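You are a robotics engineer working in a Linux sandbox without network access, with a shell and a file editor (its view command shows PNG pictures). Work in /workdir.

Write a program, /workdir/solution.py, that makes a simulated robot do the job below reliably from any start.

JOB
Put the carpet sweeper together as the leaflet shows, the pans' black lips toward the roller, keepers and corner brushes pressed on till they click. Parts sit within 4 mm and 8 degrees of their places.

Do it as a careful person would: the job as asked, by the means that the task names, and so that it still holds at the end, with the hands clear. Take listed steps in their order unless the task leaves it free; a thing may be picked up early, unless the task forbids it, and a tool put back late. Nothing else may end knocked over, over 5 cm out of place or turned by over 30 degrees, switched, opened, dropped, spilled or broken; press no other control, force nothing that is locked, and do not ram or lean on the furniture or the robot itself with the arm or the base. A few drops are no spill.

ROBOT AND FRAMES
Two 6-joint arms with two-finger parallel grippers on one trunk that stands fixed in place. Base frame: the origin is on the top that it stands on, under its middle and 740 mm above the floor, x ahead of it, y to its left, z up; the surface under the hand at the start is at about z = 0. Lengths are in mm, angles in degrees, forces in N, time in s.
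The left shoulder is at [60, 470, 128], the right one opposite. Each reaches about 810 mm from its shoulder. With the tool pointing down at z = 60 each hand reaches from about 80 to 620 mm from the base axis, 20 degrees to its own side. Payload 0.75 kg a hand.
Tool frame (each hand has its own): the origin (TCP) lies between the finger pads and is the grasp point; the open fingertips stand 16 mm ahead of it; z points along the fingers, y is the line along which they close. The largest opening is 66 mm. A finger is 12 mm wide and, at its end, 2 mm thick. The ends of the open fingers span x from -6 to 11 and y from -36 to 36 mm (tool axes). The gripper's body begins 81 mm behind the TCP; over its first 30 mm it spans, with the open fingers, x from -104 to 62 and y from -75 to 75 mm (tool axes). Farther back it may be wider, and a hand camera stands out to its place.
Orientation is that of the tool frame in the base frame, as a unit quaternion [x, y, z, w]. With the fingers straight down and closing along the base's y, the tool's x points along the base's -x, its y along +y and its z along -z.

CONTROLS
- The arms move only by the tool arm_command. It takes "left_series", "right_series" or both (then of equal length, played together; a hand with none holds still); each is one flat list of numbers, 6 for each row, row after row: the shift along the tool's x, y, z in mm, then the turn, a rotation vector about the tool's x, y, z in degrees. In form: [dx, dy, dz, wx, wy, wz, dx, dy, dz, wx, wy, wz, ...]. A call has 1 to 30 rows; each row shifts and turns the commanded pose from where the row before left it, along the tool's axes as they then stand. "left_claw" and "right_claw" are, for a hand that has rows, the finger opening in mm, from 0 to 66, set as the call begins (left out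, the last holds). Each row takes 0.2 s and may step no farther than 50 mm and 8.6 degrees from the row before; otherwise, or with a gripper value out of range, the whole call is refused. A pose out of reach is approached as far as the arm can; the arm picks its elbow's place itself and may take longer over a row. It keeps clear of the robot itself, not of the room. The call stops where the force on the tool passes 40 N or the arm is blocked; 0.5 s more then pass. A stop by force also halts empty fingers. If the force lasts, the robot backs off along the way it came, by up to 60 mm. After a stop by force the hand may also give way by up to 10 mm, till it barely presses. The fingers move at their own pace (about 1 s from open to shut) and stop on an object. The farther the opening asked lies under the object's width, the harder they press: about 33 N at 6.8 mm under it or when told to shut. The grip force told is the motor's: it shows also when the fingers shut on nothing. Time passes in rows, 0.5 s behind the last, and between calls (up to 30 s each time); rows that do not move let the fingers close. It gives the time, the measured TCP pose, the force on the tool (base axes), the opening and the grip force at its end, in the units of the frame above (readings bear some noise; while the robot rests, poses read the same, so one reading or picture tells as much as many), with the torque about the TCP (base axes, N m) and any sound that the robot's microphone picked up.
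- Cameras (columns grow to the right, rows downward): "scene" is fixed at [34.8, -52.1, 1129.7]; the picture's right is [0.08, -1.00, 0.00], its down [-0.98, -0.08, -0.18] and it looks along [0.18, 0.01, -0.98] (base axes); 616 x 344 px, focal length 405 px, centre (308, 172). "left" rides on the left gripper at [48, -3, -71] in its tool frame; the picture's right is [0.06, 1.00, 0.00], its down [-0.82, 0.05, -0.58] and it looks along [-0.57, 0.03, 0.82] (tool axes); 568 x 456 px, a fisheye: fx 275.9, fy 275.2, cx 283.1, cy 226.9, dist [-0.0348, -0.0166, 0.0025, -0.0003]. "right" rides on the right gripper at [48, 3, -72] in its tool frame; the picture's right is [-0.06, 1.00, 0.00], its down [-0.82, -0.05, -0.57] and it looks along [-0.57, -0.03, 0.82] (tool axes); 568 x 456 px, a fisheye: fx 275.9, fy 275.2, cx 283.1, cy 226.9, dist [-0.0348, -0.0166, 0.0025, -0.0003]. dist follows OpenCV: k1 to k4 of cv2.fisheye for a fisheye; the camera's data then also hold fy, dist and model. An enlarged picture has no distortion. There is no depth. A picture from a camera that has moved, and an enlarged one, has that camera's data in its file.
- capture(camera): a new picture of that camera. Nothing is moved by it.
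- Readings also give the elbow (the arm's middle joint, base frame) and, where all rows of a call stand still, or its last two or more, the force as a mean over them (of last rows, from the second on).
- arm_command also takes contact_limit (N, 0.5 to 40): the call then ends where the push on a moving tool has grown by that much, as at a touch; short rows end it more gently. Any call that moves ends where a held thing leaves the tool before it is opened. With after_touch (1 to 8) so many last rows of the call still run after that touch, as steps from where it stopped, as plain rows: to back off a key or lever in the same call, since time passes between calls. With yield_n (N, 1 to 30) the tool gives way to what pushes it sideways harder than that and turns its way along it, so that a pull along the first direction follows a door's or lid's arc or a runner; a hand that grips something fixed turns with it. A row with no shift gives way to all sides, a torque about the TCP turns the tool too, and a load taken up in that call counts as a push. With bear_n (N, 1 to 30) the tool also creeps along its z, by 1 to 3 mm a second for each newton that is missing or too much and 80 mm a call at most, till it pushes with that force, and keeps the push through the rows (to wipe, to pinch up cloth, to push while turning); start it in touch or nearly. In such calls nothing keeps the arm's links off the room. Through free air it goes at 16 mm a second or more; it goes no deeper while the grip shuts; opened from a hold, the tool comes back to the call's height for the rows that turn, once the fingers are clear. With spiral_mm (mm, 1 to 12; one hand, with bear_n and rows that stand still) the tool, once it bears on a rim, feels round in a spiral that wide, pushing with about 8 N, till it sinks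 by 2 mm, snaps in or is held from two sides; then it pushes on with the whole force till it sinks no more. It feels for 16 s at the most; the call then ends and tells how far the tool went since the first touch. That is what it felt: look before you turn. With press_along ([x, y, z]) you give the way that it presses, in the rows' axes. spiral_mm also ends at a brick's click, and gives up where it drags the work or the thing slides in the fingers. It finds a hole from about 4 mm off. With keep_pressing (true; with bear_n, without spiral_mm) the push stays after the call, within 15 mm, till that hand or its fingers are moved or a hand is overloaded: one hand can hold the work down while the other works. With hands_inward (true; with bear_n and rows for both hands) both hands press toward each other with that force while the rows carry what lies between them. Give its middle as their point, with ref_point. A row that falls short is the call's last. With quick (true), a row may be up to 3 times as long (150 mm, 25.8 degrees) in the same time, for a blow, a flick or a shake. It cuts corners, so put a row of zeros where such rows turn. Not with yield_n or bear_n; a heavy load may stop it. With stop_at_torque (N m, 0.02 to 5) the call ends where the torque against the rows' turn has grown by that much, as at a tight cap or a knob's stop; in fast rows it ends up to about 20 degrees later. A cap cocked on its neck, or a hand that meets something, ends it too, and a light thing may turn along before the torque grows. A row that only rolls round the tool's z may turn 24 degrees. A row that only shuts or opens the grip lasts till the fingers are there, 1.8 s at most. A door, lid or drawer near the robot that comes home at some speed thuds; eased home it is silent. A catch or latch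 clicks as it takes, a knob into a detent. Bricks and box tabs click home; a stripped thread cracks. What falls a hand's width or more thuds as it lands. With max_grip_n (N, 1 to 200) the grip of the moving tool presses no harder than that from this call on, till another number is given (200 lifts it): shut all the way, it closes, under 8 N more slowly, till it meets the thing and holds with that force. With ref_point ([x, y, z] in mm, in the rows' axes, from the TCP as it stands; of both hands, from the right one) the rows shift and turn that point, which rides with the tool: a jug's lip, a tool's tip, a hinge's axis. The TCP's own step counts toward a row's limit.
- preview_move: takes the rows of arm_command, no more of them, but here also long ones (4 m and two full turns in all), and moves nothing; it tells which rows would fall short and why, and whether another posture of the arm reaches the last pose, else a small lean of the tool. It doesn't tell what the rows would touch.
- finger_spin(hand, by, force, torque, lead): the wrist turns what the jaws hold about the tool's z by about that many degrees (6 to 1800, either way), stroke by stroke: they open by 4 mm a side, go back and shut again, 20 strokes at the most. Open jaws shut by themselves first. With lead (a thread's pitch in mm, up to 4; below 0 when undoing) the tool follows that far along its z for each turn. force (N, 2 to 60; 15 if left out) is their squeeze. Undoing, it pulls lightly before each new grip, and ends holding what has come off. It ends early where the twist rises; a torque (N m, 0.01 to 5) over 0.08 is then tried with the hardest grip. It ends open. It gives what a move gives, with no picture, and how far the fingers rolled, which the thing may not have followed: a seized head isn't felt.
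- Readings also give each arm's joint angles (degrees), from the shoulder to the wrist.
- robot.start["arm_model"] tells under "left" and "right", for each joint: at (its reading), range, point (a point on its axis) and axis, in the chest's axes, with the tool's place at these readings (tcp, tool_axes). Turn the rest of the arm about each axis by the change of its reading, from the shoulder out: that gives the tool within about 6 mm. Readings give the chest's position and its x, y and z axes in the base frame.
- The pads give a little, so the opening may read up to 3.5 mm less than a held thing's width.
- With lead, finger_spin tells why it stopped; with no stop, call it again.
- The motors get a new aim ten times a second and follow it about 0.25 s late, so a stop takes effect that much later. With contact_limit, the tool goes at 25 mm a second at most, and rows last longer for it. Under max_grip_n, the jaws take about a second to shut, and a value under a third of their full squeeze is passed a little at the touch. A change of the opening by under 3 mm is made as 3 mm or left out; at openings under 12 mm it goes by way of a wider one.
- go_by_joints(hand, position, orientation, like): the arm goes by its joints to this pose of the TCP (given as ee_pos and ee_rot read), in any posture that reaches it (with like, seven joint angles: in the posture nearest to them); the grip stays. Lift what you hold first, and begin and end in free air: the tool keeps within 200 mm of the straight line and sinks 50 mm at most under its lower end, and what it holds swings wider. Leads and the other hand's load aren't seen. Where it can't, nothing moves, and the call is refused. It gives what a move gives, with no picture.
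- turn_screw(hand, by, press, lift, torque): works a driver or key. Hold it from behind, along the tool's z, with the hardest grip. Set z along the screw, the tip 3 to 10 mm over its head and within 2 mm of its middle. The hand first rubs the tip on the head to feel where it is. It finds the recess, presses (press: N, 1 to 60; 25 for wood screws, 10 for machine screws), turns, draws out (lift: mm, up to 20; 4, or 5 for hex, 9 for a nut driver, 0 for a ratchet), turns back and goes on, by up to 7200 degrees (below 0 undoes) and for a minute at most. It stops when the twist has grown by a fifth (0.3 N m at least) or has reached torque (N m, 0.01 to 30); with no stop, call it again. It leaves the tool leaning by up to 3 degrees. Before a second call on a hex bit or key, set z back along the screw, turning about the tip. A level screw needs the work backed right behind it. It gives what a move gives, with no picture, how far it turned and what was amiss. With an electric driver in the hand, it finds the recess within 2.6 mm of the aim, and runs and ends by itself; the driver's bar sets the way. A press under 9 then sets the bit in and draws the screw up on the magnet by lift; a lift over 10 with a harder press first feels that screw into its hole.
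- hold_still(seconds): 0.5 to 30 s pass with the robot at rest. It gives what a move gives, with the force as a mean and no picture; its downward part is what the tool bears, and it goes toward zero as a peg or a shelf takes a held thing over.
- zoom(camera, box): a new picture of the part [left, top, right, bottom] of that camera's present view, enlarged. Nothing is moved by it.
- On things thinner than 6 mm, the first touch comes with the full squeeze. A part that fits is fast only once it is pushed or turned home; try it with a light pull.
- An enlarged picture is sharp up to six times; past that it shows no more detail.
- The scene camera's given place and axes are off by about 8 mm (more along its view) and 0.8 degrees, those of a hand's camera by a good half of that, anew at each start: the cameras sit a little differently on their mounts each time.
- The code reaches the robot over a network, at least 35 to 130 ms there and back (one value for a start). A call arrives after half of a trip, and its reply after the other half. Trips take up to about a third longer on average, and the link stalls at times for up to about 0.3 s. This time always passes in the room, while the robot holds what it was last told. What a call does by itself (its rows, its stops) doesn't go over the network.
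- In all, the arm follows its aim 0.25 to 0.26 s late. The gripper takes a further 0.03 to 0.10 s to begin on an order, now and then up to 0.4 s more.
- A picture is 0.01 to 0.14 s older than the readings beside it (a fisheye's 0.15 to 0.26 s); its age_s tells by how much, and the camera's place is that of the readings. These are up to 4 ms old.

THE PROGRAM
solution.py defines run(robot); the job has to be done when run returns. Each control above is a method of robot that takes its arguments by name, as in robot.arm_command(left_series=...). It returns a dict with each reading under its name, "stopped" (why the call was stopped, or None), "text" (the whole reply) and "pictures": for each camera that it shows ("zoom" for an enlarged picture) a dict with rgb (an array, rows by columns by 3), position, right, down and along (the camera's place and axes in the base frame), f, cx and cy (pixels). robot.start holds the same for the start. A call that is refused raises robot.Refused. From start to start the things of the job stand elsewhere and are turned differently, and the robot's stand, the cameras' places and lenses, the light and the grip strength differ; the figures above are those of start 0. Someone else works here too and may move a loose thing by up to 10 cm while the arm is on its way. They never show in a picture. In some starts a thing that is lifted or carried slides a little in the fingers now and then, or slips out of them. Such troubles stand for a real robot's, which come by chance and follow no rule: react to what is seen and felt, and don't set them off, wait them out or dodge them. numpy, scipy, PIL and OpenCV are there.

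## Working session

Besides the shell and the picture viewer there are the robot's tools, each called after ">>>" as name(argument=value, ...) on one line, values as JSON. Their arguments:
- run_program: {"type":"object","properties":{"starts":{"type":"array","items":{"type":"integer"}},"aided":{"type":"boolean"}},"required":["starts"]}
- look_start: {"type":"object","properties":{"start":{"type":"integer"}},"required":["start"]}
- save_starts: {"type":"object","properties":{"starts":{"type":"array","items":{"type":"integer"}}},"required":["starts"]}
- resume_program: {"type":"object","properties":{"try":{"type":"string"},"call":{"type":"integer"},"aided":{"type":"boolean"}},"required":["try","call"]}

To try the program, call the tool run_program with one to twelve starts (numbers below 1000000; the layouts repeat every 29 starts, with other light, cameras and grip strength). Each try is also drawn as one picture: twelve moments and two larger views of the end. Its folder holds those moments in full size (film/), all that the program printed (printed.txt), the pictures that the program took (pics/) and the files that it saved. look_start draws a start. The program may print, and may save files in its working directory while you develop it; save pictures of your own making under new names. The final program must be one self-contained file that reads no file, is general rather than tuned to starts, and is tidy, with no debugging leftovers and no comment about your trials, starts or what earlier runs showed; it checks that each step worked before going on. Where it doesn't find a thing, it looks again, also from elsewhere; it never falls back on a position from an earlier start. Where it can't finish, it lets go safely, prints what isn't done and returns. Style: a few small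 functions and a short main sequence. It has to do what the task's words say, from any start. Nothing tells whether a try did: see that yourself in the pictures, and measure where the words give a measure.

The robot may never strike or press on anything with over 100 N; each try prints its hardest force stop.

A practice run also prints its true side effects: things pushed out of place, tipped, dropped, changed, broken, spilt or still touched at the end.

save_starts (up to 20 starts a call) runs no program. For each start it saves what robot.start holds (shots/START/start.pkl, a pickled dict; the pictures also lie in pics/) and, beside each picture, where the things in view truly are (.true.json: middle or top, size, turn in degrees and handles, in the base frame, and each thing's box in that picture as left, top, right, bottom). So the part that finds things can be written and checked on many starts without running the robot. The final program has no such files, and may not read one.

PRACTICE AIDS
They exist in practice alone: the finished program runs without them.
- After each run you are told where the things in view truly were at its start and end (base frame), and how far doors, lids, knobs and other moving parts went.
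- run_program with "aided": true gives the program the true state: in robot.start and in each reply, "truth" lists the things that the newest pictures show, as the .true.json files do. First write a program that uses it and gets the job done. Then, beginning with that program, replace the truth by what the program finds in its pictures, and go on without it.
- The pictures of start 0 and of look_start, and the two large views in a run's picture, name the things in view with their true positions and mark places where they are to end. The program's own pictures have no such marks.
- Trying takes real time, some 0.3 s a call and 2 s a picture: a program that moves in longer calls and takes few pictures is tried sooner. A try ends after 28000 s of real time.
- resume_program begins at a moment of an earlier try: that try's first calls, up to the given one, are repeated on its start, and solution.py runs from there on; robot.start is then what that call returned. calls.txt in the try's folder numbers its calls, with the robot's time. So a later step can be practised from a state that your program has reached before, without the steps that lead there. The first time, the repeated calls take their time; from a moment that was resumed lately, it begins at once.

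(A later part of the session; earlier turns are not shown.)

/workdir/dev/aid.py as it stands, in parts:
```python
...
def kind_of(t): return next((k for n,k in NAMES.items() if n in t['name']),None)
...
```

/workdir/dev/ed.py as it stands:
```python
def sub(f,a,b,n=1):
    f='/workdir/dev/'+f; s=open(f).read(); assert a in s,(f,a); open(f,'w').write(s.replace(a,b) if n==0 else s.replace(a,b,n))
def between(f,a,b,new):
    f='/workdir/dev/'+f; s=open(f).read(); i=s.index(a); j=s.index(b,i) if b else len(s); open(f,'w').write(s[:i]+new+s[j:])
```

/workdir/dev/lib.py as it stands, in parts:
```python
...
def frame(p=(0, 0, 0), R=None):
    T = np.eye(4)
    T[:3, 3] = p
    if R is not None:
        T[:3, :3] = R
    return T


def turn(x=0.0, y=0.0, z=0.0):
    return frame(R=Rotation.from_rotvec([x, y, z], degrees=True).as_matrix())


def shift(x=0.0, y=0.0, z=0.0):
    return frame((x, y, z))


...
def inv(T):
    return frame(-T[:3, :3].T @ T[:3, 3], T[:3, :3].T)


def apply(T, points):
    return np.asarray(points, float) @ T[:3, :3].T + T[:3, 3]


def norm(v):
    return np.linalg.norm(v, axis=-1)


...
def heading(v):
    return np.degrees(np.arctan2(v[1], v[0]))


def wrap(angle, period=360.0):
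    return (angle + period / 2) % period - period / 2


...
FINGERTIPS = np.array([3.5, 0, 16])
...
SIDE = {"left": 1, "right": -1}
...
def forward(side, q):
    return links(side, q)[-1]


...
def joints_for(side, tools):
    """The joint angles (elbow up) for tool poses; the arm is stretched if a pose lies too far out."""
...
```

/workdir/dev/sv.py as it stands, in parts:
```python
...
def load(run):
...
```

```bash
cd /workdir/dev; export OMP_NUM_THREADS=1; cat tr.py t22.py; python tr.py 025_3 roller 73 135 | cut -c1-150
```

```text
# tr.py RUN name a b : true pose of the named parts in the housing's frame, when it changes
import pickle,sys,numpy as np
from lib import *
np.set_printoptions(precision=1,suppress=True,linewidth=200)
run,name=sys.argv[1:3]; a,b=map(int,sys.argv[3:5])
L=pickle.load(open(f"/workdir/runs/{run.replace('_','_start')}/log.pkl",'rb'))
H=None;last=None
for n,T in sorted(L['truth'].items()):
    for t in T:
        if 'housing' in t['name']: H=shift(*t['centre'][:2])@turn(z=wrap(t['yaw']+90,180))
    if a<=n<=b:
        s=[(apply(inv(H),t['centre']).round(1).tolist(),round(t['yaw']-heading(H[:2,0]),1),t['size']) for t in T if name in t['name']]
        s=[x for x in s if len(sys.argv)>5 or norm(np.array(x[0][:2]))<170]
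        if s!=last and s: print(n,s); last=s
import pickle,sys,numpy as np
from lib import *
np.set_printoptions(precision=1,suppress=True,linewidth=200)
run,a,b=sys.argv[1],*map(int,sys.argv[2:4])
L=pickle.load(open(f"/workdir/runs/{run.replace('_','_start')}/log.pkl",'rb'))
for c in L['calls']:
    r=c[3]
    if a<=c[0]<=b and 'time' in r:
        h='right' if r['right_ee_pos'][2]<r['left_ee_pos'][2] else 'left'
        T=frame(r[h+'_ee_pos'],Rotation.from_quat(r[h+'_ee_rot']).as_matrix()); T=forward(h,joints_for(h,T)+L['arms'][h][0])
        print(c[0],c[1][:3],h[0],{k:v for k,v in c[2].items() if k not in('position','orientation','press_along','hand')},r['time'],apply(T,FINGERTIPS),r[h+'_force'],r[h+'_opening'],r.get('heard') or '',(r['stopped'] or '')[:20])
85 [([-0.4, 31.1, 78.0], np.float64(89.0), [190.0, 43.0, 43.0])]
87 [([2.7, 32.9, 49.0], np.float64(89.0), [190.0, 43.0, 43.0])]
89 [([2.7, 31.9, 49.0], np.float64(89.0), [190.0, 43.0, 43.0])]
91 [([2.6, 30.9, 49.0], np.float64(89.0), [190.0, 43.0, 43.0])]
94 [([2.6, 29.9, 49.0], np.float64(89.0), [190.0, 43.0, 43.0])]
95 [([1.6, 30.0, 49.0], np.float64(89.0), [190.0, 43.0, 43.0])]
97 [([2.6, 29.9, 49.0], np.float64(89.0), [190.0, 43.0, 43.0])]
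98 [([1.6, 30.0, 49.0], np.float64(89.0), [190.0, 43.0, 43.0])]
102 [([1.5, 29.0, 49.0], np.float64(89.0), [190.0, 43.0, 43.0])]
105 [([1.5, 29.0, 48.0], np.float64(89.0), [190.0, 43.0, 43.0])]
106 [([0.5, 29.0, 48.0], np.float64(89.0), [190.0, 43.0, 43.0])]
111 [([0.5, 28.0, 48.0], np.float64(89.0), [190.0, 43.0, 43.0])]
113 [([-0.5, 29.1, 48.0], np.float64(89.0), [190.0, 43.0, 43.0])]
116 [([-0.4, 31.1, 49.0], np.float64(89.0), [190.0, 43.0, 43.0])]
117 [([-0.3, 32.1, 49.0], np.float64(89.0), [190.0, 43.0, 43.0])]
119 [([-0.3, 33.1, 49.0], np.float64(89.0), [190.0, 43.0, 43.0])]
121 [([-0.2, 34.1, 49.0], np.float64(89.0), [190.0, 43.0, 43.0])]
126 [([1.0, 38.0, 50.0], np.float64(90.0), [190.0, 43.0, 43.0])]
128 [([-0.0, 38.1, 50.0], np.float64(90.0), [190.0, 43.0, 43.0])]
129 [([1.0, 38.0, 50.0], np.float64(90.0), [190.0, 43.0, 43.0])]
130 [([-0.0, 38.1, 50.0], np.float64(90.0), [190.0, 43.0, 43.0])]
131 [([1.0, 38.0, 50.0], np.float64(90.0), [190.0, 43.0, 43.0])]
```

```bash
cd /workdir/dev; export OMP_NUM_THREADS=1; python fits.py 025_3 80:104 -s 0.9 -c 3 -h 330
```

```text
(no output)
```

View /workdir/out/a.png

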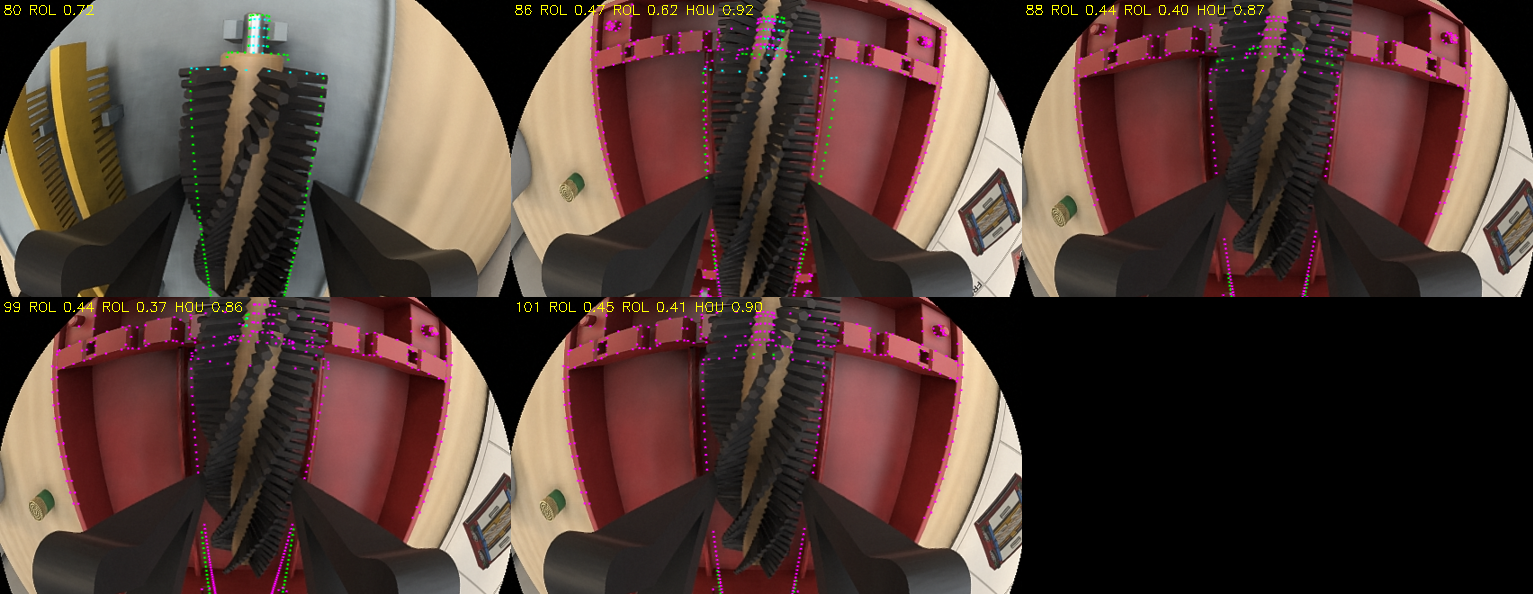

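```bash
cd /workdir/dev; export OMP_NUM_THREADS=1; sed -i "s/t\['size'\]) for t in T/t['tilt'],t['foot_top_z']) for t in T/; s/round(t\['yaw'\]-heading(H\[:2,0\]),1)/round(float(t['yaw']-heading(H[:2,0])))/" tr.py; python tr.py 025_3 roller 78 100 all| cut -c1-150; python t22.py 025_3 80 89; python - <<'E'
import pickle
L=pickle.load(open('/workdir/runs/025_start3/log.pkl','rb'))
for c in L['calls']:
    if c[0] in (84,85,857,858,859): print(c[0],c[1],c[3]['text'][:700].replace('\n',' | '))
E
grep -c . /workdir/runs/025_start3/calls.txt; sed -n 82,88p /workdir/runs/025_start3/calls.txt | cut -c1-200
```

```text
78 [([154.7, 296.3, 29.0], -93, 11, [4.0, 54.0])]
83 [([157.7, 296.2, 29.0], -93, 11, [4.0, 54.0])]
84 [([157.8, 297.2, 71.0], -93, 10, [46.0, 97.0])]
85 [([-0.4, 31.1, 78.0], 89, 168, [38.0, 119.0])]
87 [([2.7, 32.9, 49.0], 89, 162, [0.0, 99.0])]
89 [([2.7, 31.9, 49.0], 89, 162, [0.0, 99.0])]
91 [([2.6, 30.9, 49.0], 89, 162, [0.0, 99.0])]
92 [([2.6, 30.9, 49.0], 89, 162, [0.0, 98.0])]
94 [([2.6, 29.9, 49.0], 89, 162, [0.0, 98.0])]
95 [([1.6, 30.0, 49.0], 89, 163, [0.0, 98.0])]
97 [([2.6, 29.9, 49.0], 89, 163, [0.0, 98.0])]
98 [([1.6, 30.0, 49.0], 89, 163, [0.0, 98.0])]
81 arm l {} 174.9 [472.1 327.8  14.5] [-1.3, 0.3, -0.1] 54.1  
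82 arm l {} 176.3 [471.8 327.1  14.6] [-1.3, 1.4, 1.0] 54.1  
83 arm l {'left_claw': 0.0} 178.0 [471.7 327.2  14.6] [-2.6, 0.1, 0.8] 39.6  
84 arm l {} 179.8 [471.6 327.5  56.9] [0.6, -0.4, -2.6] 39.6  
85 arm l {} 183.2 [328.8  23.1  87.3] [0.6, -0.3, 1.2] 38.3  
87 arm l {} 185.6 [331.9  20.6  58.4] [-1.1, 2.4, 6.1] 37.0  
89 arm l {} 187.2 [331.8  19.9  58.2] [-1.9, 2.9, 6.2] 37.0  
84 arm_command time: 179.8 | left_ee_pos: [470.5, 324.6, 71.7] | left_ee_rot: [0.722, 0.692, 0.016, -0.008] | left_force: [0.6, -0.4, -2.6] | left_torque: [0.01, -0.03, 0.0] | left_opening: 39.6 | left_grasp_force: 27.2 | left_joint angles: [20.4, 20.3, 0.0, 92.8, -2.3, 67.0, -71.1] | left_elbow: [210.1, 413.9, 389.0] | right_ee_pos: [298.8, -463.6, 239.9] | right_ee_rot: [-0.017, 1.0, 0.023, 0.001] | right_force: [0.3, 2.0, 0.7] | right_torque: [-0.04, 0.05, 0.04] | right_opening: 66.0 | right_grasp_force: 0.0 | right_joint angles: [-0.6, -22.7, 0.0, 110.5, 2.6, 92.3, -2.6] | right_elbow: [-1.1, -469.0, 428.2] | left joints allow a turn about the tool's z of: [100.0, -240.0] | chest position: [0.0, -0.1, 127.9] | chest axes: [[1.0, 0.0, 0.0],
85 arm_command time: 183.2 | left_ee_pos: [328.2, 19.8, 102.2] | left_ee_rot: [0.706, 0.708, 0.018, 0.005] | left_force: [0.6, -0.3, 1.2] | left_torque: [0.07, 0.07, -0.04] | left_opening: 38.3 | left_grasp_force: 23.0 | left_joint angles: [60.1, 36.2, 0.0, 60.1, -2.2, 83.6, -29.7] | left_elbow: [172.0, 274.9, 334.9] | right_ee_pos: [298.7, -463.7, 239.9] | right_ee_rot: [-0.017, 1.0, 0.023, 0.001] | right_force: [1.9, -0.2, 0.2] | right_torque: [-0.03, 0.0, 0.04] | right_opening: 66.0 | right_grasp_force: 0.1 | right_joint angles: [-0.7, -22.7, 0.0, 110.5, 2.6, 92.3, -2.6] | right_elbow: [-1.1, -469.0, 428.2] | left joints allow a turn about the tool's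 z of: [140.0, -200.0] | chest position: [0.0, -0.1, 127.9] | chest axes: [[1.0, 0.0, 0.0], 
857 arm_command time: 1396.3 | left_ee_pos: [264.0, 205.5, 161.1] | left_ee_rot: [0.996, 0.087, 0.009, -0.01] | left_force: [0.8, -0.8, 0.3] | left_torque: [0.01, 0.01, 0.0] | left_opening: 0.0 | left_grasp_force: 20.7 | left_joint angles: [53.2, -3.0, 0.0, 106.5, -1.5, 76.9, -116.5] | left_elbow: [86.0, 434.9, 431.0] | right_ee_pos: [298.2, -463.5, 240.9] | right_ee_rot: [-0.014, 1.0, 0.022, 0.001] | right_force: [1.4, 0.0, 0.8] | right_torque: [0.03, 0.03, 0.05] | right_opening: 66.0 | right_grasp_force: 0.1 | right_joint angles: [-0.5, -22.8, 0.0, 110.4, 2.6, 92.4, -2.1] | right_elbow: [-2.0, -469.0, 428.0] | left joints allow a turn about the tool's z of: [50.0, -290.0] | chest position: [0.0, -0.1, 127.9] | chest axes: [[1.0, 0.0, 0.0], [0
858 go_by_joints time: 1397.0 | left_ee_pos: [264.1, 205.7, 159.0] | left_ee_rot: [0.996, 0.087, 0.007, -0.011] | left_force: [0.4, 0.2, 0.9] | left_torque: [-0.04, -0.03, 0.0] | left_opening: 0.0 | left_grasp_force: 21.3 | left_joint angles: [53.2, -2.8, 0.0, 106.6, -1.5, 76.8, -116.5] | left_elbow: [87.1, 433.9, 430.9] | right_ee_pos: [298.2, -463.5, 240.9] | right_ee_rot: [-0.014, 1.0, 0.022, 0.001] | right_force: [0.2, -0.2, 0.0] | right_torque: [0.02, 0.03, 0.04] | right_opening: 66.0 | right_grasp_force: 0.1 | right_joint angles: [-0.5, -22.8, 0.0, 110.4, 2.5, 92.4, -2.1] | right_elbow: [-2.0, -469.0, 428.0] | chest position: [0.0, -0.1, 127.9] | chest axes: [[1.0, 0.0, 0.0], [0.0, 1.0, 0.0], [0.0, 0.0, 1.0]] | stops so far: 2, the hardest
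859 arm_command time: 1398.4 | left_ee_pos: [264.4, 206.6, 158.3] | left_ee_rot: [0.996, 0.086, 0.009, -0.014] | left_force: [0.5, -0.8, 1.3] | left_mean force: [0.7, -0.57, 1.02] | left_torque: [0.01, 0.03, -0.03] | left_opening: 11.9 | left_grasp_force: 0.0 | left_joint angles: [53.2, -2.8, 0.0, 106.8, -1.7, 76.8, -116.5] | left_elbow: [87.1, 433.9, 430.9] | right_ee_pos: [298.2, -463.4, 240.9] | right_ee_rot: [-0.014, 1.0, 0.022, 0.001] | right_force: [0.6, -0.5, 0.3] | right_mean force: [0.4, -0.46, 0.48] | right_torque: [0.04, 0.04, 0.01] | right_opening: 66.0 | right_grasp_force: 0.1 | right_joint angles: [-0.5, -22.8, 0.0, 110.4, 2.5, 92.4, -2.1] | right_elbow: [-2.0, -469.0, 428.0] | left joints allow a turn about the tool's z of: [50.0
1020
82 176.3 s arm_command
83 178.0 s arm_command
84 179.8 s arm_command
85 183.2 s arm_command
86 183.3 s capture
87 185.6 s arm_command
88 185.6 s capture
```

```bash
cd /workdir/dev; export OMP_NUM_THREADS=1; cat > sl.py <<'E'
# sl.py RUNPREFIX... : jumps of the held part in the tool's axes (true state)
import pickle,sys,glob,numpy as np,aid
from lib import *
np.set_printoptions(precision=0,suppress=True,linewidth=200)
for run in sorted(sum((glob.glob(f'/workdir/runs/{p}*/log.pkl') for p in sys.argv[1:]),[])):
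    L=pickle.load(open(run,'rb')); st={}; out=[]; cnt=0
    for n,name,args,r in L['calls']:
        if 'time' not in r or n not in L['truth'] or name=='capture': continue
        for h in SIDE:
            T=frame(r[h+'_ee_pos'],Rotation.from_quat(r[h+'_ee_rot']).as_matrix()); T=forward(h,joints_for(h,T)+L['arms'][h][0])
            c=args.get(h+'_claw'); P=[t for t in L['truth'][n] if aid.kind_of(t)]
            if c==0 and r[h+'_opening']>2 and h not in st and P:
                t=min(P,key=lambda t:norm(t['centre']-apply(T,FINGERTIPS))); st[h]=[t['name'],apply(inv(T),t['centre']),t['tilt'],n]; cnt+=1
            elif c and h in st: del st[h]
            elif h in st:
                Q=[t for t in P if t['name']==st[h][0]]
                if Q:
                    t=min(Q,key=lambda t:norm(apply(inv(T),t['centre'])-st[h][1])); p=apply(inv(T),t['centre']); d=p-st[h][1]
                    if norm(d)>3.5 and (norm(d)<60 or r[h+'_opening']<2): out.append(f"{n}(+{n-st[h][3]}) {t['name'].split()[-1] if 'roller' not in t['name'] else 'roller'} {d} tilt {st[h][2]}>{t['tilt']} op {r[h+'_opening']} {r.get('heard') or ''}")
                    if norm(d)<60: st[h][1:3]=p,t['tilt']
                    if r[h+'_opening']<2: del st[h]
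    print(run.split('/')[-2],cnt,'grips'); [print('    ',o) for o in out[:12]]
E
python sl.py 020 025
```

```text
020_start0 10 grips
     84(+2) roller [-16.  -1.   2.] tilt 11>12 op 40.7 
     104(+2) comb [1. 7. 0.] tilt 1>1 op 3.8 
     131(+2) comb [15. -1.  2.] tilt 1>3 op 3.8 
     155(+2) pan [ 2.  6. -0.] tilt 1>1 op 6.9 
     175(+2) pan [-15. -14.  -3.] tilt 0>4 op 6.9 
     205(+2) brush [-7.  6. -3.] tilt 0>0 op 20.9 
     238(+2) brush [17. -2. -0.] tilt 1>1 op 20.6 
     239(+3) brush [-1.  9. -0.] tilt 1>1 op 20.6 
     259(+2) brush [1. 4. 2.] tilt 0>1 op 20.3 
     303(+2) brush [-3.  2. -2.] tilt 1>0 op 20.4 
     332(+2) brush [ -2. -14.  -2.] tilt 0>0 op 20.6 
     353(+23) brush [ 2. -0. -5.] tilt 0>0 op 19.7 
020_start1 18 grips
     168(+2) pan [2. 4. 1.] tilt 0>0 op 6.9 
020_start11 11 grips
     129(+2) comb [3. 2. 2.] tilt 0>1 op 3.8 
     1068(+4) comb [-1. -0. -4.] tilt 1>1 op 4.3 
020_start24 18 grips
     90(+2) roller [ 2. -4.  2.] tilt 12>14 op 40.6 
     128(+2) roller [ -4. -14.  -0.] tilt 14>14 op 38.9 
     171(+2) roller [ 4. 13.  1.] tilt 11>11 op 37.9 
     264(+2) roller [ 5. 13.  0.] tilt 12>12 op 39.4 
     293(+2) comb [-5.  4.  6.] tilt 1>0 op 3.6 
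     322(+2) comb [ 4. 13.  0.] tilt 2>1 op 3.8 
     348(+2) comb [ -4. -13.   1.] tilt 0>0 op 3.8 
     408(+2) comb [-2.  4. -1.] tilt 0>1 op 3.8 
     527(+2) brush [-6. -1. -5.] tilt 1>2 op 19.9 
     587(+2) brush [13. -6.  1.] tilt 0>31 op 20.6 
     588(+3) brush [-10.  -3.   0.] tilt 31>0 op 20.6 
020_start5 5 grips
     89(+2) roller [ 4. -6. -1.] tilt 11>11 op 41.1 
     101(+14) roller [-0.  1. -3.] tilt 12>11 op 40.8 
     117(+2) comb [-3.  6. -2.] tilt 1>0 op 3.9 
     201(+2) comb [-2.  6. -1.] tilt 0>0 op 3.9 
     209(+10) comb [3. 0. 1.] tilt 2>6 op 3.9 
     456(+6) comb [-1.  0. -4.] tilt 12>2 op 4.4 
020_start7 3 grips
025_start13 16 grips
     84(+2) roller [-5. -2.  2.] tilt 11>11 op 40.7 
     126(+2) comb [ 5. -1.  4.] tilt 1>12 op 4.0 
     155(+2) comb [4. 2. 4.] tilt 1>0 op 4.0 
     187(+2) pan [-1.  5.  2.] tilt 1>1 op 6.9 
     216(+2) pan [ 1. -8.  5.] tilt 0>0 op 6.9 
     245(+3) brush [-1. -3. -0.] tilt 0>0 op 20.2 
     286(+2) brush [-1. -3. -2.] tilt 0>0 op 20.4 
     334(+2) brush [-6.  7.  1.] tilt 1>1 op 19.9 
     361(+2) brush [-8. -4.  1.] tilt 0>8 op 20.2 
     420(+2) wheel [-5.  2. -0.] tilt 11>33 op 14.1 
     448(+2) wheel [ 8. -1.  1.] tilt 11>12 op 14.1 
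     475(+2) wheel [-6. -2.  2.] tilt 11>23 op 14.1 
025_start17 14 grips
     83(+2) roller [ 1. -4.  1.] tilt 12>12 op 40.6 
     113(+2) comb [-0.  4.  3.] tilt 0>0 op 3.8 
     134(+2) comb [-1.  3.  2.] tilt 1>1 op 4.2 
     232(+2) pan [7. 9. 1.] tilt 0>4 op 7.0 
     233(+3) pan [-3.  3. -0.] tilt 4>0 op 7.0 
     260(+2) brush [10. -2.  1.] tilt 0>0 op 19.9 
     291(+7) brush [9. 9. 2.] tilt 3>22 op 20.6 
     292(+8) brush [ 3. -8.  0.] tilt 22>19 op 20.6 
     294(+10) brush [-9.  7. -2.] tilt 19>14 op 20.3 
     295(+11) brush [-3. -8. -1.] tilt 14>4 op 20.3 
     300(+16) brush [9. 9. 1.] tilt 4>22 op 19.9 
     301(+17) brush [ 3. -9.  0.] tilt 22>20 op 19.9 
025_start2 33 grips
     159(+2) comb [-1.  3.  4.] tilt 0>0 op 3.8 
     180(+2) comb [-0. -4.  0.] tilt 1>3 op 3.8 
     252(+2) pan [0. 2. 6.] tilt 0>1 op 6.9 
     378(+2) brush [-1. -4.  0.] tilt 1>0 op 20.4 
     686(+2) brush [-10.   7.  67.] tilt 7>60 op 0.0 pop
     889(+2) brush [-2. -3.  0.] tilt 9>10 op 21.0 
     892(+5) brush [-66. -15. 152.] tilt 10>4 op 0.0 thud
     1323(+2) pan [ 5. -1.  1.] tilt 4>3 op 6.9 
     1422(+101) pan [-4.  2.  4.] tilt 3>11 op 6.9 
     1442(+2) pan [ 4. -1.  1.] tilt 4>3 op 6.9 
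     1510(+70) pan [-4.  1.  0.] tilt 3>4 op 6.9 
     1527(+2) pan [-4.  2. -1.] tilt 3>2 op 6.9 
025_start20 14 grips
     87(+2) roller [-1.  4. -1.] tilt 12>12 op 40.6 
     138(+2) comb [-4. 15.  0.] tilt 1>2 op 3.9 
     171(+2) pan [ 1. -4.  2.] tilt 0>0 op 7.0 
     199(+2) pan [ 7. -7.  1.] tilt 0>3 op 7.0 
     221(+2) brush [-8. -5.  0.] tilt 0>1 op 20.7 
     252(+2) brush [-10.   2.  -1.] tilt 0>1 op 20.4 
     284(+2) brush [-4.  3. -1.] tilt 1>1 op 20.2 
     319(+2) brush [-0. -8.  0.] tilt 1>0 op 20.4 
     360(+2) wheel [-3. -5. -0.] tilt 12>12 op 14.0 
     394(+2) wheel [-1.  5.  0.] tilt 11>11 op 14.0 
     415(+2) wheel [-6.  2. -1.] tilt 11>4 op 14.3 
     445(+2) wheel [-5. -3. -0.] tilt 11>12 op 14.0 
025_start23 15 grips
     201(+2) brush [-3. -0.  2.] tilt 0>1 op 20.4 
     386(+2) wheel [-4.  1. -1.] tilt 11>11 op 14.1 
     405(+2) wheel [4. 1. 1.] tilt 11>11 op 14.2 
025_start28 16 grips
     84(+2) roller [ 1. 14.  1.] tilt 10>10 op 39.9 
     85(+3) roller [ 5. -0. -1.] tilt 10>10 op 39.9 
     142(+2) comb [ -8. -12.   0.] tilt 0>1 op 3.9 
     196(+2) pan [ 4. 20.  1.] tilt 0>6 op 7.0 
     222(+2) brush [-14.  -9.  -1.] tilt 0>16 op 20.4 
     223(+3) brush [12. 11.  0.] tilt 16>1 op 20.4 
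     266(+2) brush [ 2. 10. -0.] tilt 1>1 op 20.1 
     291(+2) brush [  7. -10.  -1.] tilt 0>1 op 20.0 
     329(+2) brush [-6. -0.  0.] tilt 0>1 op 19.8 
     368(+2) brush [-4.  9. -2.] tilt 0>1 op 20.8 
     422(+2) wheel [21. -1.  0.] tilt 12>11 op 14.0 
     445(+2) wheel [15.  6. -2.] tilt 11>11 op 14.1 
025_start3 18 grips
     85(+2) roller [30. -1. 24.] tilt 10>168 op 38.3 
     87(+4) roller [ 4. -0.  1.] tilt 168>162 op 37.0 
     191(+108) roller [  3.   1. -17.] tilt 162>157 op 40.6 
     300(+2) roller [ 2. -3. -0.] tilt 146>148 op 38.3 
     303(+5) roller [2. 0. 4.] tilt 147>140 op 38.0 
     305(+7) roller [ 1. -0.  4.] tilt 140>138 op 38.0 
     306(+8) roller [ -1.  -0. -15.] tilt 138>137 op 35.0 
     310(+12) roller [ 7.  0. 15.] tilt 137>132 op 38.9 
     318(+20) roller [ -2.  -1. -12.] tilt 133>135 op 36.3 
     408(+2) comb [-1.  4.  1.] tilt 2>3 op 4.0 
     513(+2) pan [ 5. -4.  1.] tilt 0>5 op 6.9 
     533(+22) pan [0. 1. 4.] tilt 1>1 op 6.9 
025_start9 17 grips
     248(+2) comb [ -2. -21.   0.] tilt 1>3 op 3.8 
     345(+99) comb [-5. 19. -1.] tilt 5>9 op 3.8 
     346(+100) comb [5. 1. 0.] tilt 9>11 op 3.8 
     364(+2) comb [ -1. -22.  -0.] tilt 0>1 op 3.8 
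     478(+2) pan [11. 15.  3.] tilt 0>0 op 6.9 
     549(+2) brush [-19.   1.   2.] tilt 1>6 op 20.6 
     550(+3) brush [ 6.  7. -0.] tilt 6>1 op 20.6 
     631(+2) brush [10. -8.  4.] tilt 1>1 op 20.2 
     671(+2) brush [-3.  7. -3.] tilt 0>1 op 20.3 
     760(+2) wheel [21. -0.  2.] tilt 12>12 op 14.1 
     797(+2) wheel [3. 4. 0.] tilt 11>11 op 14.1 
     819(+2) wheel [1. 4. 1.] tilt 12>11 op 14.1 
```

```bash
cd /workdir/runs; sed -n '1,20p' 025_start9/out.txt | cut -c1-130; grep -m1 -A1 "^roller 0" 025_start9/out.txt; cd ../dev; python - <<'E'
import pickle,glob,numpy as np
from lib import *
np.set_printoptions(precision=1,suppress=True,linewidth=200)
for run in sorted(glob.glob('/workdir/runs/025*/log.pkl')):
    L=pickle.load(open(run,'rb')); f=[f for f in L['fits'] if f['shape']=='HOUSING' and f['n']<=75][-1]
    t=[t for n in range(75) for t in L['truth'].get(n,[]) if 'housing' in t['name']][-1]
    print(run.split('/')[-2],f['pose'][:3,3]-[*t['centre'][:2],0],round(heading(f['pose'][:2,0])-t['yaw']-90,1),*[L['arms'][h][0] for h in SIDE],*[L['arms'][h][1] for h in SIDE])
E
```

```text
moved 0.100489632394915 14
cal [0.6 1.7 1.  1.1 0.9 1.5 1.3 0.6 1.  1.2 0.6 1.6 1.2 0.9]
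  housing 0.92 [-2.   0.  -0.3  0.2 -0.2 -0. ]
 spot roller 0.82 [459.0, 299.0, 25.0]
 spot comb 0.75 [348.0, 299.0, 29.0]
 spot comb 0.79 [393.0, 299.0, 28.0]
 spot pan 0.63 [375.0, -308.0, 30.0]
 spot pan 0.09 [267.0, 653.0, 30.0]
 spot pan 0.1 [403.0, 652.0, 30.0]
 spot pan 0.14 [359.0, 636.0, 30.0]
 spot pan 0.05 [659.0, -205.0, 30.0]
 spot pan 0.65 [276.0, -507.0, 29.0]
 spot corner brush 0.53 [127.0, -43.0, 14.0]
 spot corner brush 0.52 [143.0, -297.0, 14.0]
 spot corner brush 0.75 [489.0, -93.0, 14.0]
 spot corner brush 0.54 [189.0, -163.0, 15.0]
 spot wheel 0.58 [296.0, -276.0, 31.0]
 spot wheel 0.54 [296.0, -340.0, 29.0]
 spot wheel 0.57 [296.0, -213.0, 31.0]
 spot wheel 0.52 [297.0, -404.0, 31.0]
roller 0 73
 plan left 5 cost 0.3 0.7 0.0 to [327.  -4.  38.   0.  -0.  -0.]
025_start13 [ 1.5 -0.2 -1.1] 0.9 [-0.3  0.6 -0.3  3.1  1.2 -0.8] [ 2.8  1.  -0.9 -6.5 -0.7 -0.6] [-2.5  1.7 -0.6 -0.3  0.2 -0.3] [ 1.8  3.3  0.5 -0.3  0.2  0.3]
025_start17 [ 5.7  0.8 -0.1] 0.2 [ 1.2 -0.6  0.7 -2.6 -1.6  0.3] [-1.4 -0.4 -0.1  3.6 -1.4 -1.7] [-8.2  1.3  3.1 -0.4  0.1 -0.2] [ 2.1 -0.5  3.8  0.2 -0.1 -0.1]
025_start2 [-1.4 -0.3 -0.2] 0.1 [ 1.6 -0.5  0.4 -3.6  0.7  1.3] [ 0.4 -0.1 -0.  -0.9  0.1 -1.9] [-1.6  4.5  6.3  0.1  0.2 -0.6] [-7.7 -2.1  9.1  0.3 -0.3  0.4]
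025_start20 [ 5.9 -2.9  0.3] -0.9 [ 0.  -0.1 -0.2 -1.7 -2.8 -3.2] [-1.9 -0.  -0.3  3.2  0.9  0.2] [-0.7  0.5  3.5 -0.1  0.1 -0.4] [-4.   1.1  4.3  0.5  0.1  0.2]
025_start23 [-1.1  0.2 -1.1] 0.3 [ 0.5 -0.7  0.5 -1.2  0.2 -1.5] [ 0.5 -0.6  0.5 -0.2 -0.7 -3.9] [ 4.8 -3.4 -3.6 -0.1 -0.  -0.7] [-4.   2.   4.3 -0.2  0.   0.3]
025_start28 [-8.6 -2.8 -0.7] -0.1 [-0.1 -0.1  0.  -1.   1.5  1.7] [-0.1 -0.1  0.2 -1.1  3.3 -0.1] [ 3.7  5.  -0.2 -0.2 -0.  -0.3] [-6.5 -3.  -1.1  0.3 -0.2  0.2]
025_start3 [ 2.4 -1.7  0. ] -0.2 [ 0.8  0.2 -0.5 -1.9  0.4 -1.5] [ 0.8  0.4 -0.4 -2.8 -0.1  2.5] [10.   2.7 -2.   0.1 -0.2  0.2] [ 2.8  6.5 -5.4 -0.4  0.4  0.1]
025_start9 [-11.2   1.1  -0.3] -0.2 [-0.  -0.7  0.8 -0.5  2.   2.5] [-0.9 -1.1  1.1  2.9  1.9  0.3] [ 1.4  0.2  0.9  0.1 -0.2 -0.5] [-1.2  1.2  1.5 -0.4 -0.3 -0.2]
```

```bash
cd /workdir/dev; export OMP_NUM_THREADS=1; python - <<'E'
from ed import *
sub('sl.py',"cnt=0\n","""cnt=0
    f=[f for f in L['fits'] if f['shape']=='HOUSING' and f['n']<=75][-1]['pose']; t=[t for n in range(75) for t in L['truth'].get(n,[]) if 'housing' in t['name']][-1]
    corr=shift(*f[:2,3])@turn(z=heading(f[:2,0]))@inv(shift(*t['centre'][:2])@turn(z=wrap(t['yaw']+90,180)))
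    for n in L['truth']: L['truth'][n]=[dict(t,centre=apply(corr,t['centre'])) for t in L['truth'][n]]
""")
sub('sl.py',"norm(d)>3.5","norm(d)>5.5")
E
python sl.py 020 025
```

```text
020_start0 10 grips
     84(+2) roller [-36.  -4.   5.] tilt 11>12 op 40.7 
     131(+2) comb [36. -0.  5.] tilt 1>3 op 3.8 
     175(+2) pan [-35. -15.  -7.] tilt 0>4 op 6.9 
     176(+3) pan [-1.  6. -1.] tilt 4>1 op 6.9 
     205(+2) brush [-5. 11. -2.] tilt 0>0 op 20.9 
     238(+2) brush [ 28. -16.  -0.] tilt 1>1 op 20.6 
     239(+3) brush [ 9. 20. -0.] tilt 1>1 op 20.6 
     259(+2) brush [-6.  5.  1.] tilt 0>1 op 20.3 
     303(+2) brush [ 4.  6. -1.] tilt 1>0 op 20.4 
     332(+2) brush [-13. -20.  -6.] tilt 0>0 op 20.6 
020_start1 18 grips
     89(+2) roller [  1. -19.  -0.] tilt 12>12 op 40.7 
     90(+3) roller [-12.  -1.   0.] tilt 12>12 op 40.7 
     116(+2) comb [12. 18.  1.] tilt 0>3 op 3.8 
     141(+2) comb [12. 18.  1.] tilt 0>4 op 3.8 
     168(+2) pan [2. 8. 1.] tilt 0>0 op 6.9 
     195(+2) pan [ -6. -31.  -3.] tilt 0>4 op 6.9 
     223(+2) brush [-15. -13.  -2.] tilt 0>1 op 20.2 
     256(+2) brush [ -2. -20.   2.] tilt 0>28 op 20.9 
     257(+3) brush [19.  7.  3.] tilt 28>15 op 20.9 
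     258(+4) brush [-1.  9.  1.] tilt 15>0 op 20.9 
     299(+2) brush [31. -6. -0.] tilt 0>1 op 20.2 
     300(+3) brush [-14. -12.  -0.] tilt 1>0 op 20.2 
020_start11 11 grips
     87(+2) roller [ 5. -8. -2.] tilt 12>11 op 40.9 
     129(+2) comb [ 3. 10.  2.] tilt 0>1 op 3.8 
     171(+2) comb [-2.  9. -1.] tilt 1>1 op 3.8 
020_start24 18 grips
     90(+2) roller [ 3. -6.  1.] tilt 12>14 op 40.6 
     128(+2) roller [-23.  16.   0.] tilt 14>14 op 38.9 
     171(+2) roller [ 23. -17.   1.] tilt 11>11 op 37.9 
     264(+2) roller [ 25. -16.   0.] tilt 12>12 op 39.4 
     293(+2) comb [-5.  5.  5.] tilt 1>0 op 3.6 
     322(+2) comb [ 23. -17.   1.] tilt 2>1 op 3.8 
     348(+2) comb [-23.  18.   1.] tilt 0>0 op 3.8 
     408(+2) comb [-2.  6. -2.] tilt 0>1 op 3.8 
     527(+2) brush [ 2. 14. -4.] tilt 1>2 op 19.9 
     587(+2) brush [-18. -23.  -4.] tilt 0>31 op 20.6 
     588(+3) brush [ 2. 23. -2.] tilt 31>0 op 20.6 
020_start5 5 grips
     89(+2) roller [-5. -8.  1.] tilt 11>11 op 41.1 
     117(+2) comb [6. 7. 2.] tilt 1>0 op 3.9 
     201(+2) comb [7. 8. 2.] tilt 0>0 op 3.9 
020_start7 3 grips
     84(+2) roller [ -3. -11.   1.] tilt 12>12 op 40.8 
     85(+3) roller [-8.  1.  0.] tilt 12>12 op 40.8 
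     114(+2) comb [12.  8.  2.] tilt 1>2 op 4.0 
025_start13 16 grips
     84(+2) roller [-3. -7.  2.] tilt 11>11 op 40.7 
     103(+2) roller [-6.  2.  1.] tilt 15>15 op 40.5 
     126(+2) comb [5. 2. 4.] tilt 1>12 op 4.0 
     155(+2) comb [4. 4. 5.] tilt 1>0 op 4.0 
025_start17 14 grips
     562(+4) brush [ 3.  1. -5.] tilt 2>0 op 19.2 
     656(+5) brush [-1.  0. -6.] tilt 2>1 op 19.9 
025_start2 33 grips
     252(+2) pan [-0. -0.  6.] tilt 0>1 op 6.9 
     686(+2) brush [-8.  7. 68.] tilt 7>60 op 0.0 pop
     889(+2) brush [-5. -2.  0.] tilt 9>10 op 21.0 
     892(+5) brush [-64. -18. 152.] tilt 10>4 op 0.0 thud
     1770(+65) pan [-2. -1.  6.] tilt 3>4 op 6.9 
     2143(+83) pan [-3. -0.  5.] tilt 3>4 op 6.9 
025_start20 14 grips
025_start23 15 grips
025_start28 16 grips
025_start3 18 grips
     85(+2) roller [31. -2. 24.] tilt 10>168 op 38.3 
     191(+108) roller [  2.   2. -17.] tilt 162>157 op 40.6 
     306(+8) roller [ -1.  -0. -15.] tilt 138>137 op 35.0 
     310(+12) roller [ 7.  0. 15.] tilt 137>132 op 38.9 
     318(+20) roller [ -3.  -1. -12.] tilt 133>135 op 36.3 
     857(+2) wheel [-12.  23. 107.] tilt 12>44 op 0.0 thud
025_start9 17 grips
```

```bash
cd /workdir/runs; sed -n '96,104p;236,340p' 025_start17/out.txt | grep -v "^ spot [wkp]" | cut -c1-120
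```

```text
  part 0.99 0.78 [-0.5 -0.5 -0.5  0.2 -0.2  0.1]
  left pan 0 [-1.3  0.5  0.1  0.   0.4  0.1]
pan 1 177
 plan right 16 cost 0.3 0.3 0.0 to [216. -74.  30.  -0.  -0. 179.]
  part 0.92 0.67 [-0.3 -0.5 -0.3  0.2  0.1 -0.1]
  part 0.14 -0.25 [ 2.8  0.5 -0.7  0.   0.   0.1]
pan: the pan has been moved; trying again
pan 1 184
  housing 0.9 [ 0.   0.3 -0.6  0.2 -0.1 -0. ]
  left corner brush 1 [ 0.5 -0.5  1.3  0.2 -1.1  0. ]
  tips [0.1 0.7 3.2 0.5] [-3.1, -5.4, 3.4] [ 0.3   0.3  -0.91]
  HEARD snap
  push 18 [-1.  -1.4 -1.5 -0.1] [2.9, 4.1, 15.1]
  push 18 [-1.  -1.3 -1.1 -0.2] [-1.7, -1.2, 1.8]
corner brush 2 370
 plan right 7 cost 1.1 0.7 0.0 to [ 195. -184.   50.   -0.    0.   -1.]
  part 0.96 0.81 [-0.3 -1.1 -3.1  0.  -0.   0. ]
  part 1.0 0.82 [ 0.1 -0.4 -2.3  0.   0.  -0. ]
  part 0.99 0.72 [-0.1  0.6  1.   0.  -0.1  0. ]
  grip 20.3 32.1 [-0.2  0.4  0.7 -0.8  0.1 -0.2]
  held 0.99 [ 0.  -0.8  0.7  0.   0.1 -0. ] 20.3
  housing 0.97 [-0.5  0.5  1.1  0.2 -0.1 -0. ]
  held 0.99 [-0.  -0.   0.2  0.   0.1 -0. ] 20.3
  housing 1.0 [-0.1  0.1  0.1  0.1  0.   0. ]
  hover [-0.4 -0.  13.5  0.3 -0.1  0.1]
  down [-1.  -0.3 -0.6  0.3  0.4  0.2] [0.5, 1.8, 3.9]
  held 1.0 [ 0.   0.  -0.1  0.2 -0.1 -0. ] 20.3
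  housing 1.0 [-0.6  0.7  0.   0.1 -0.2  0.3]
  seat [ 0.6  0.6 -0.3  0.4  0.  -0.1]
  housing 0.94 [ 0.3 -0.4 -0.3  0.   0.2 -0.3]
  part 0.94 0.79 [-0.5 -0.8 -2.7  0.3 -0.1  0. ]
  left corner brush 2 [-0.1  0.1 -3.1 -0.7 -0.5  0.2]
  housing 0.92 [ 0.5  0.4 -0.6 -0.3  0.1  0.1]
  housing 0.93 [ 0.4 -0.5 -0.3 -0.   0.  -0. ]
  part 0.0 0.0 [0. 0. 0. 0. 0. 0.]
  part 0.0 0.0 [0. 0. 0. 0. 0. 0.]
corner brush: the corner brush is not in its place; trying again
corner brush 2 397
  housing 0.83 [-0.6 -0.  -0.1  0.3 -0.2 -0. ]
 spot corner brush 0.7 [194.0, -184.0, 50.0]
 spot corner brush 0.73 [554.0, -309.0, 14.0]
  housing 0.92 [ 0.3  0.5  0.8 -0.3  0.1  0. ]
  housing 0.91 [ 0.4 -0.5 -0.8 -0.1  0.2  0. ]
  part 0.0 0.0 [0. 0. 0. 0. 0. 0.]
  part 0.0 0.0 [0. 0. 0. 0. 0. 0.]
corner brush 2 437
 plan right 6 cost 4.9 0.3 0.0 to [ 196. -184.   50.   -0.    0.   -1.]
  part 0.94 0.8 [ 0.6 -0.3 -2.5  0.1 -0.1  0. ]
  part 0.99 0.78 [-0.  -0.2 -0.9 -0.  -0.1  0. ]
  part 0.88 0.76 [-0.1  0.2  1.5 -0.   0.1 -0. ]
  grip 20.6 32.5 [-1.5 -5.2 -1.8  0.3  0.1 -0.7]
  held 0.94 [ 2.  -0.1 -0.   0.3  0.5 -0. ] 20.6
  housing 0.96 [-1.   0.1  0.8  0.1 -0.1 -0.1]
  HEARD snap
  held 0.91 [ 0.2  0.1  2.2  0.8  0.3 -0. ] 20.3
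  housing 0.99 [ 0.3 -0.2  0.3  0.1 -0.1  0. ]
  hover [ 1.9 -3.8 19.4 -0.8 -0.9 -0.1]
  touch [0.2, 0.5, 4.8]
  down [ 2.4 -4.6 18.2 -0.7 -0.8 -0.1] [0.2, 0.5, 4.8]
  held 0.56 [ 0.3 -0.2  1.2  0.1  0.5 -0. ] 19.9
  held 0.94 [-2.   0.6  3.5  1.6  1.5  0. ] 19.9
  housing 1.0 [ 0.3  0.3 -0.   0.1 -0.  -0. ]
  seat [-1.1 -2.7 21.9  0.9  0.8 -0.1]
  held 0.91 [ 0.1 -0.1  0.3  0.2  0.6 -0. ] 19.9
  housing 0.98 [ 0.3  0.  -0.7 -0.  -0.3 -0. ]
  hover [ 3.  -3.9 19.8 -0.8 -0.9 -0.4]
  touch [0.9, 0.8, 4.7]
  down [ 3.4 -4.3 20.  -0.7 -1.2 -0.6] [0.9, 0.8, 4.7]
  held 0.93 [-1.2  0.3  3.2  0.4  0.7  0. ] 19.6
  housing 0.99 [-0.1  0.2  0.2 -0.1 -0.  -0. ]
  seat [ 0.8 -2.9 22.5 -0.3 -0.5 -0.6]
  setback stopped in row 3 (right hand): the force on the tool passed its limit at 47 N (the readings are from after the
  held 0.53 [-1.2  0.1  0.8 -0.4 -0.5  0. ] 19.6
  held 0.89 [-0.4 -0.2  9.8  0.8  4.5  0. ] 19.6
  touch [-0.9, 0.3, 4.8]
  down [-5.9  2.1  1.  -0.7  0.7  0.7] [-0.9, 0.3, 4.8]
  part 0.98 0.78 [-3.8 -1.6 -1.   0.1 -0.1 -0. ]
corner brush: stopped in row 3 (right hand): the force on the tool passed its limit at 47 N (the readings are from after
corner brush 2 494
 plan right 19 cost 4.6 0.3 0.0 to [ 194. -183.   49.    0.   -0.   -1.]
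  part 0.93 0.83 [-0.8  0.6 -1.4  0.   0.1  0. ]
  part 0.98 0.8 [ 0.6 -0.3  0.2  0.   0.  -0. ]
  part 0.94 0.74 [-0.1  0.1  1.5  0.1  0.  -0. ]
  grip 18.5 32.7 [-7.2  1.9  6.6 -0.6 -0.9 -0.5]
  held 0.88 [ 2.  -0.3 -0.2  0.1  0.1  0. ] 18.5
  housing 0.87 [-0.2  0.4 -0.4  0.   0.7  0.1]
  setback stopped in row 5 (right hand): the force on the tool passed its limit at 46 N (the readings are from after the
  held 0.54 [ 0.3 -0.   0.5  0.4 -0.1  0. ] 18.5
  held 0.93 [ 1.5 -0.1  0.   1.1  7.   0. ] 18.5
  touch [0.0, 0.1, 6.0]
  down [-5.7 -0.4  1.  -0.3  0.6  0.3] [0.0, 0.1, 6.0]
  part 0.98 0.8 [-1.  -1.8 -0.9  0.  -0.  -0. ]
corner brush: stopped in row 5 (right hand): the force on the tool passed its limit at 46 N (the readings are from after
corner brush 2 525
 plan right 5 cost 4.5 0.3 0.0 to [ 195. -183.   50.    0.    0.   -1.]
  part 0.88 0.85 [-0.5  1.1 -1.8  0.2 -0.4 -0. ]
  part 0.88 0.77 [ 0.3 -0.   0.4  0.1 -0.1  0. ]
corner brush: stopped in row 6 (right hand): the force on the tool passed its limit at 52 N (the readings are from after
corner brush 2 534
 plan right 18 cost 4.5 0.3 0.0 to [ 195. -183.   50.    0.    0.   -1.]
  part 0.89 0.81 [-0.5  0.1 -0.8 -0.  -0.1  0. ]
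  part 0.88 0.81 [ 0.6 -0.1  0.8  0.1 -0.   0. ]
corner brush: stopped in row 5 (right hand): the force on the tool passed its limit at 55 N (the readings are from after
corner brush 2 543
 plan right 20 cost 4.6 0.7 0.0 to [ 195. -183.   50.    0.    0.   -1.]
  part 0.95 0.83 [ 0.7 -0.8 -1.2 -0.   0.   0. ]
  part 0.98 0.82 [-0.  -0.1  1.1  0.   0.  -0. ]
```

```bash
cd /workdir/dev; export OMP_NUM_THREADS=1; python t22.py 025_17 526 533;  python fits.py 025_17 43:47 527:531 -s 0.7 -c 4 -h 456; ls ../runs/025_start17/film | head -20
```

```text
526 arm r {'right_claw': 66.0} 1004.5 [ 550.2 -319.7  105.4] [6.2, 1.4, 0.7] 65.5  
528 arm r {'right_claw': 34.0} 1006.0 [ 532.7 -307.6   53.2] [5.7, 2.8, -0.4] 33.6  
530 arm r {} 1008.0 [ 531.8 -307.8   34.5] [-2.2, 0.1, -0.9] 33.6  stopped in row 6 (ri
531 go_ r {} 1008.9 [ 531.5 -307.9   33.1] [-2.2, -0.9, 4.4] 33.6  
532 arm r {'right_claw': 40.6} 1009.9 [ 531.2 -307.9   32.8] [-2.7, 0.1, 5.3] 40.6  
533 arm r {} 1011.4 [ 531.9 -307.4   64.2] [-0.3, 0.9, -1.5] 40.6  
00_0s.png
01_41s.png
02_79s.png
03_170s.png
04_237s.png
05_328s.png
06_482s.png
07_630s.png
08_783s.png
09_966s.png
10_1130s.png
11_1274s.png
```

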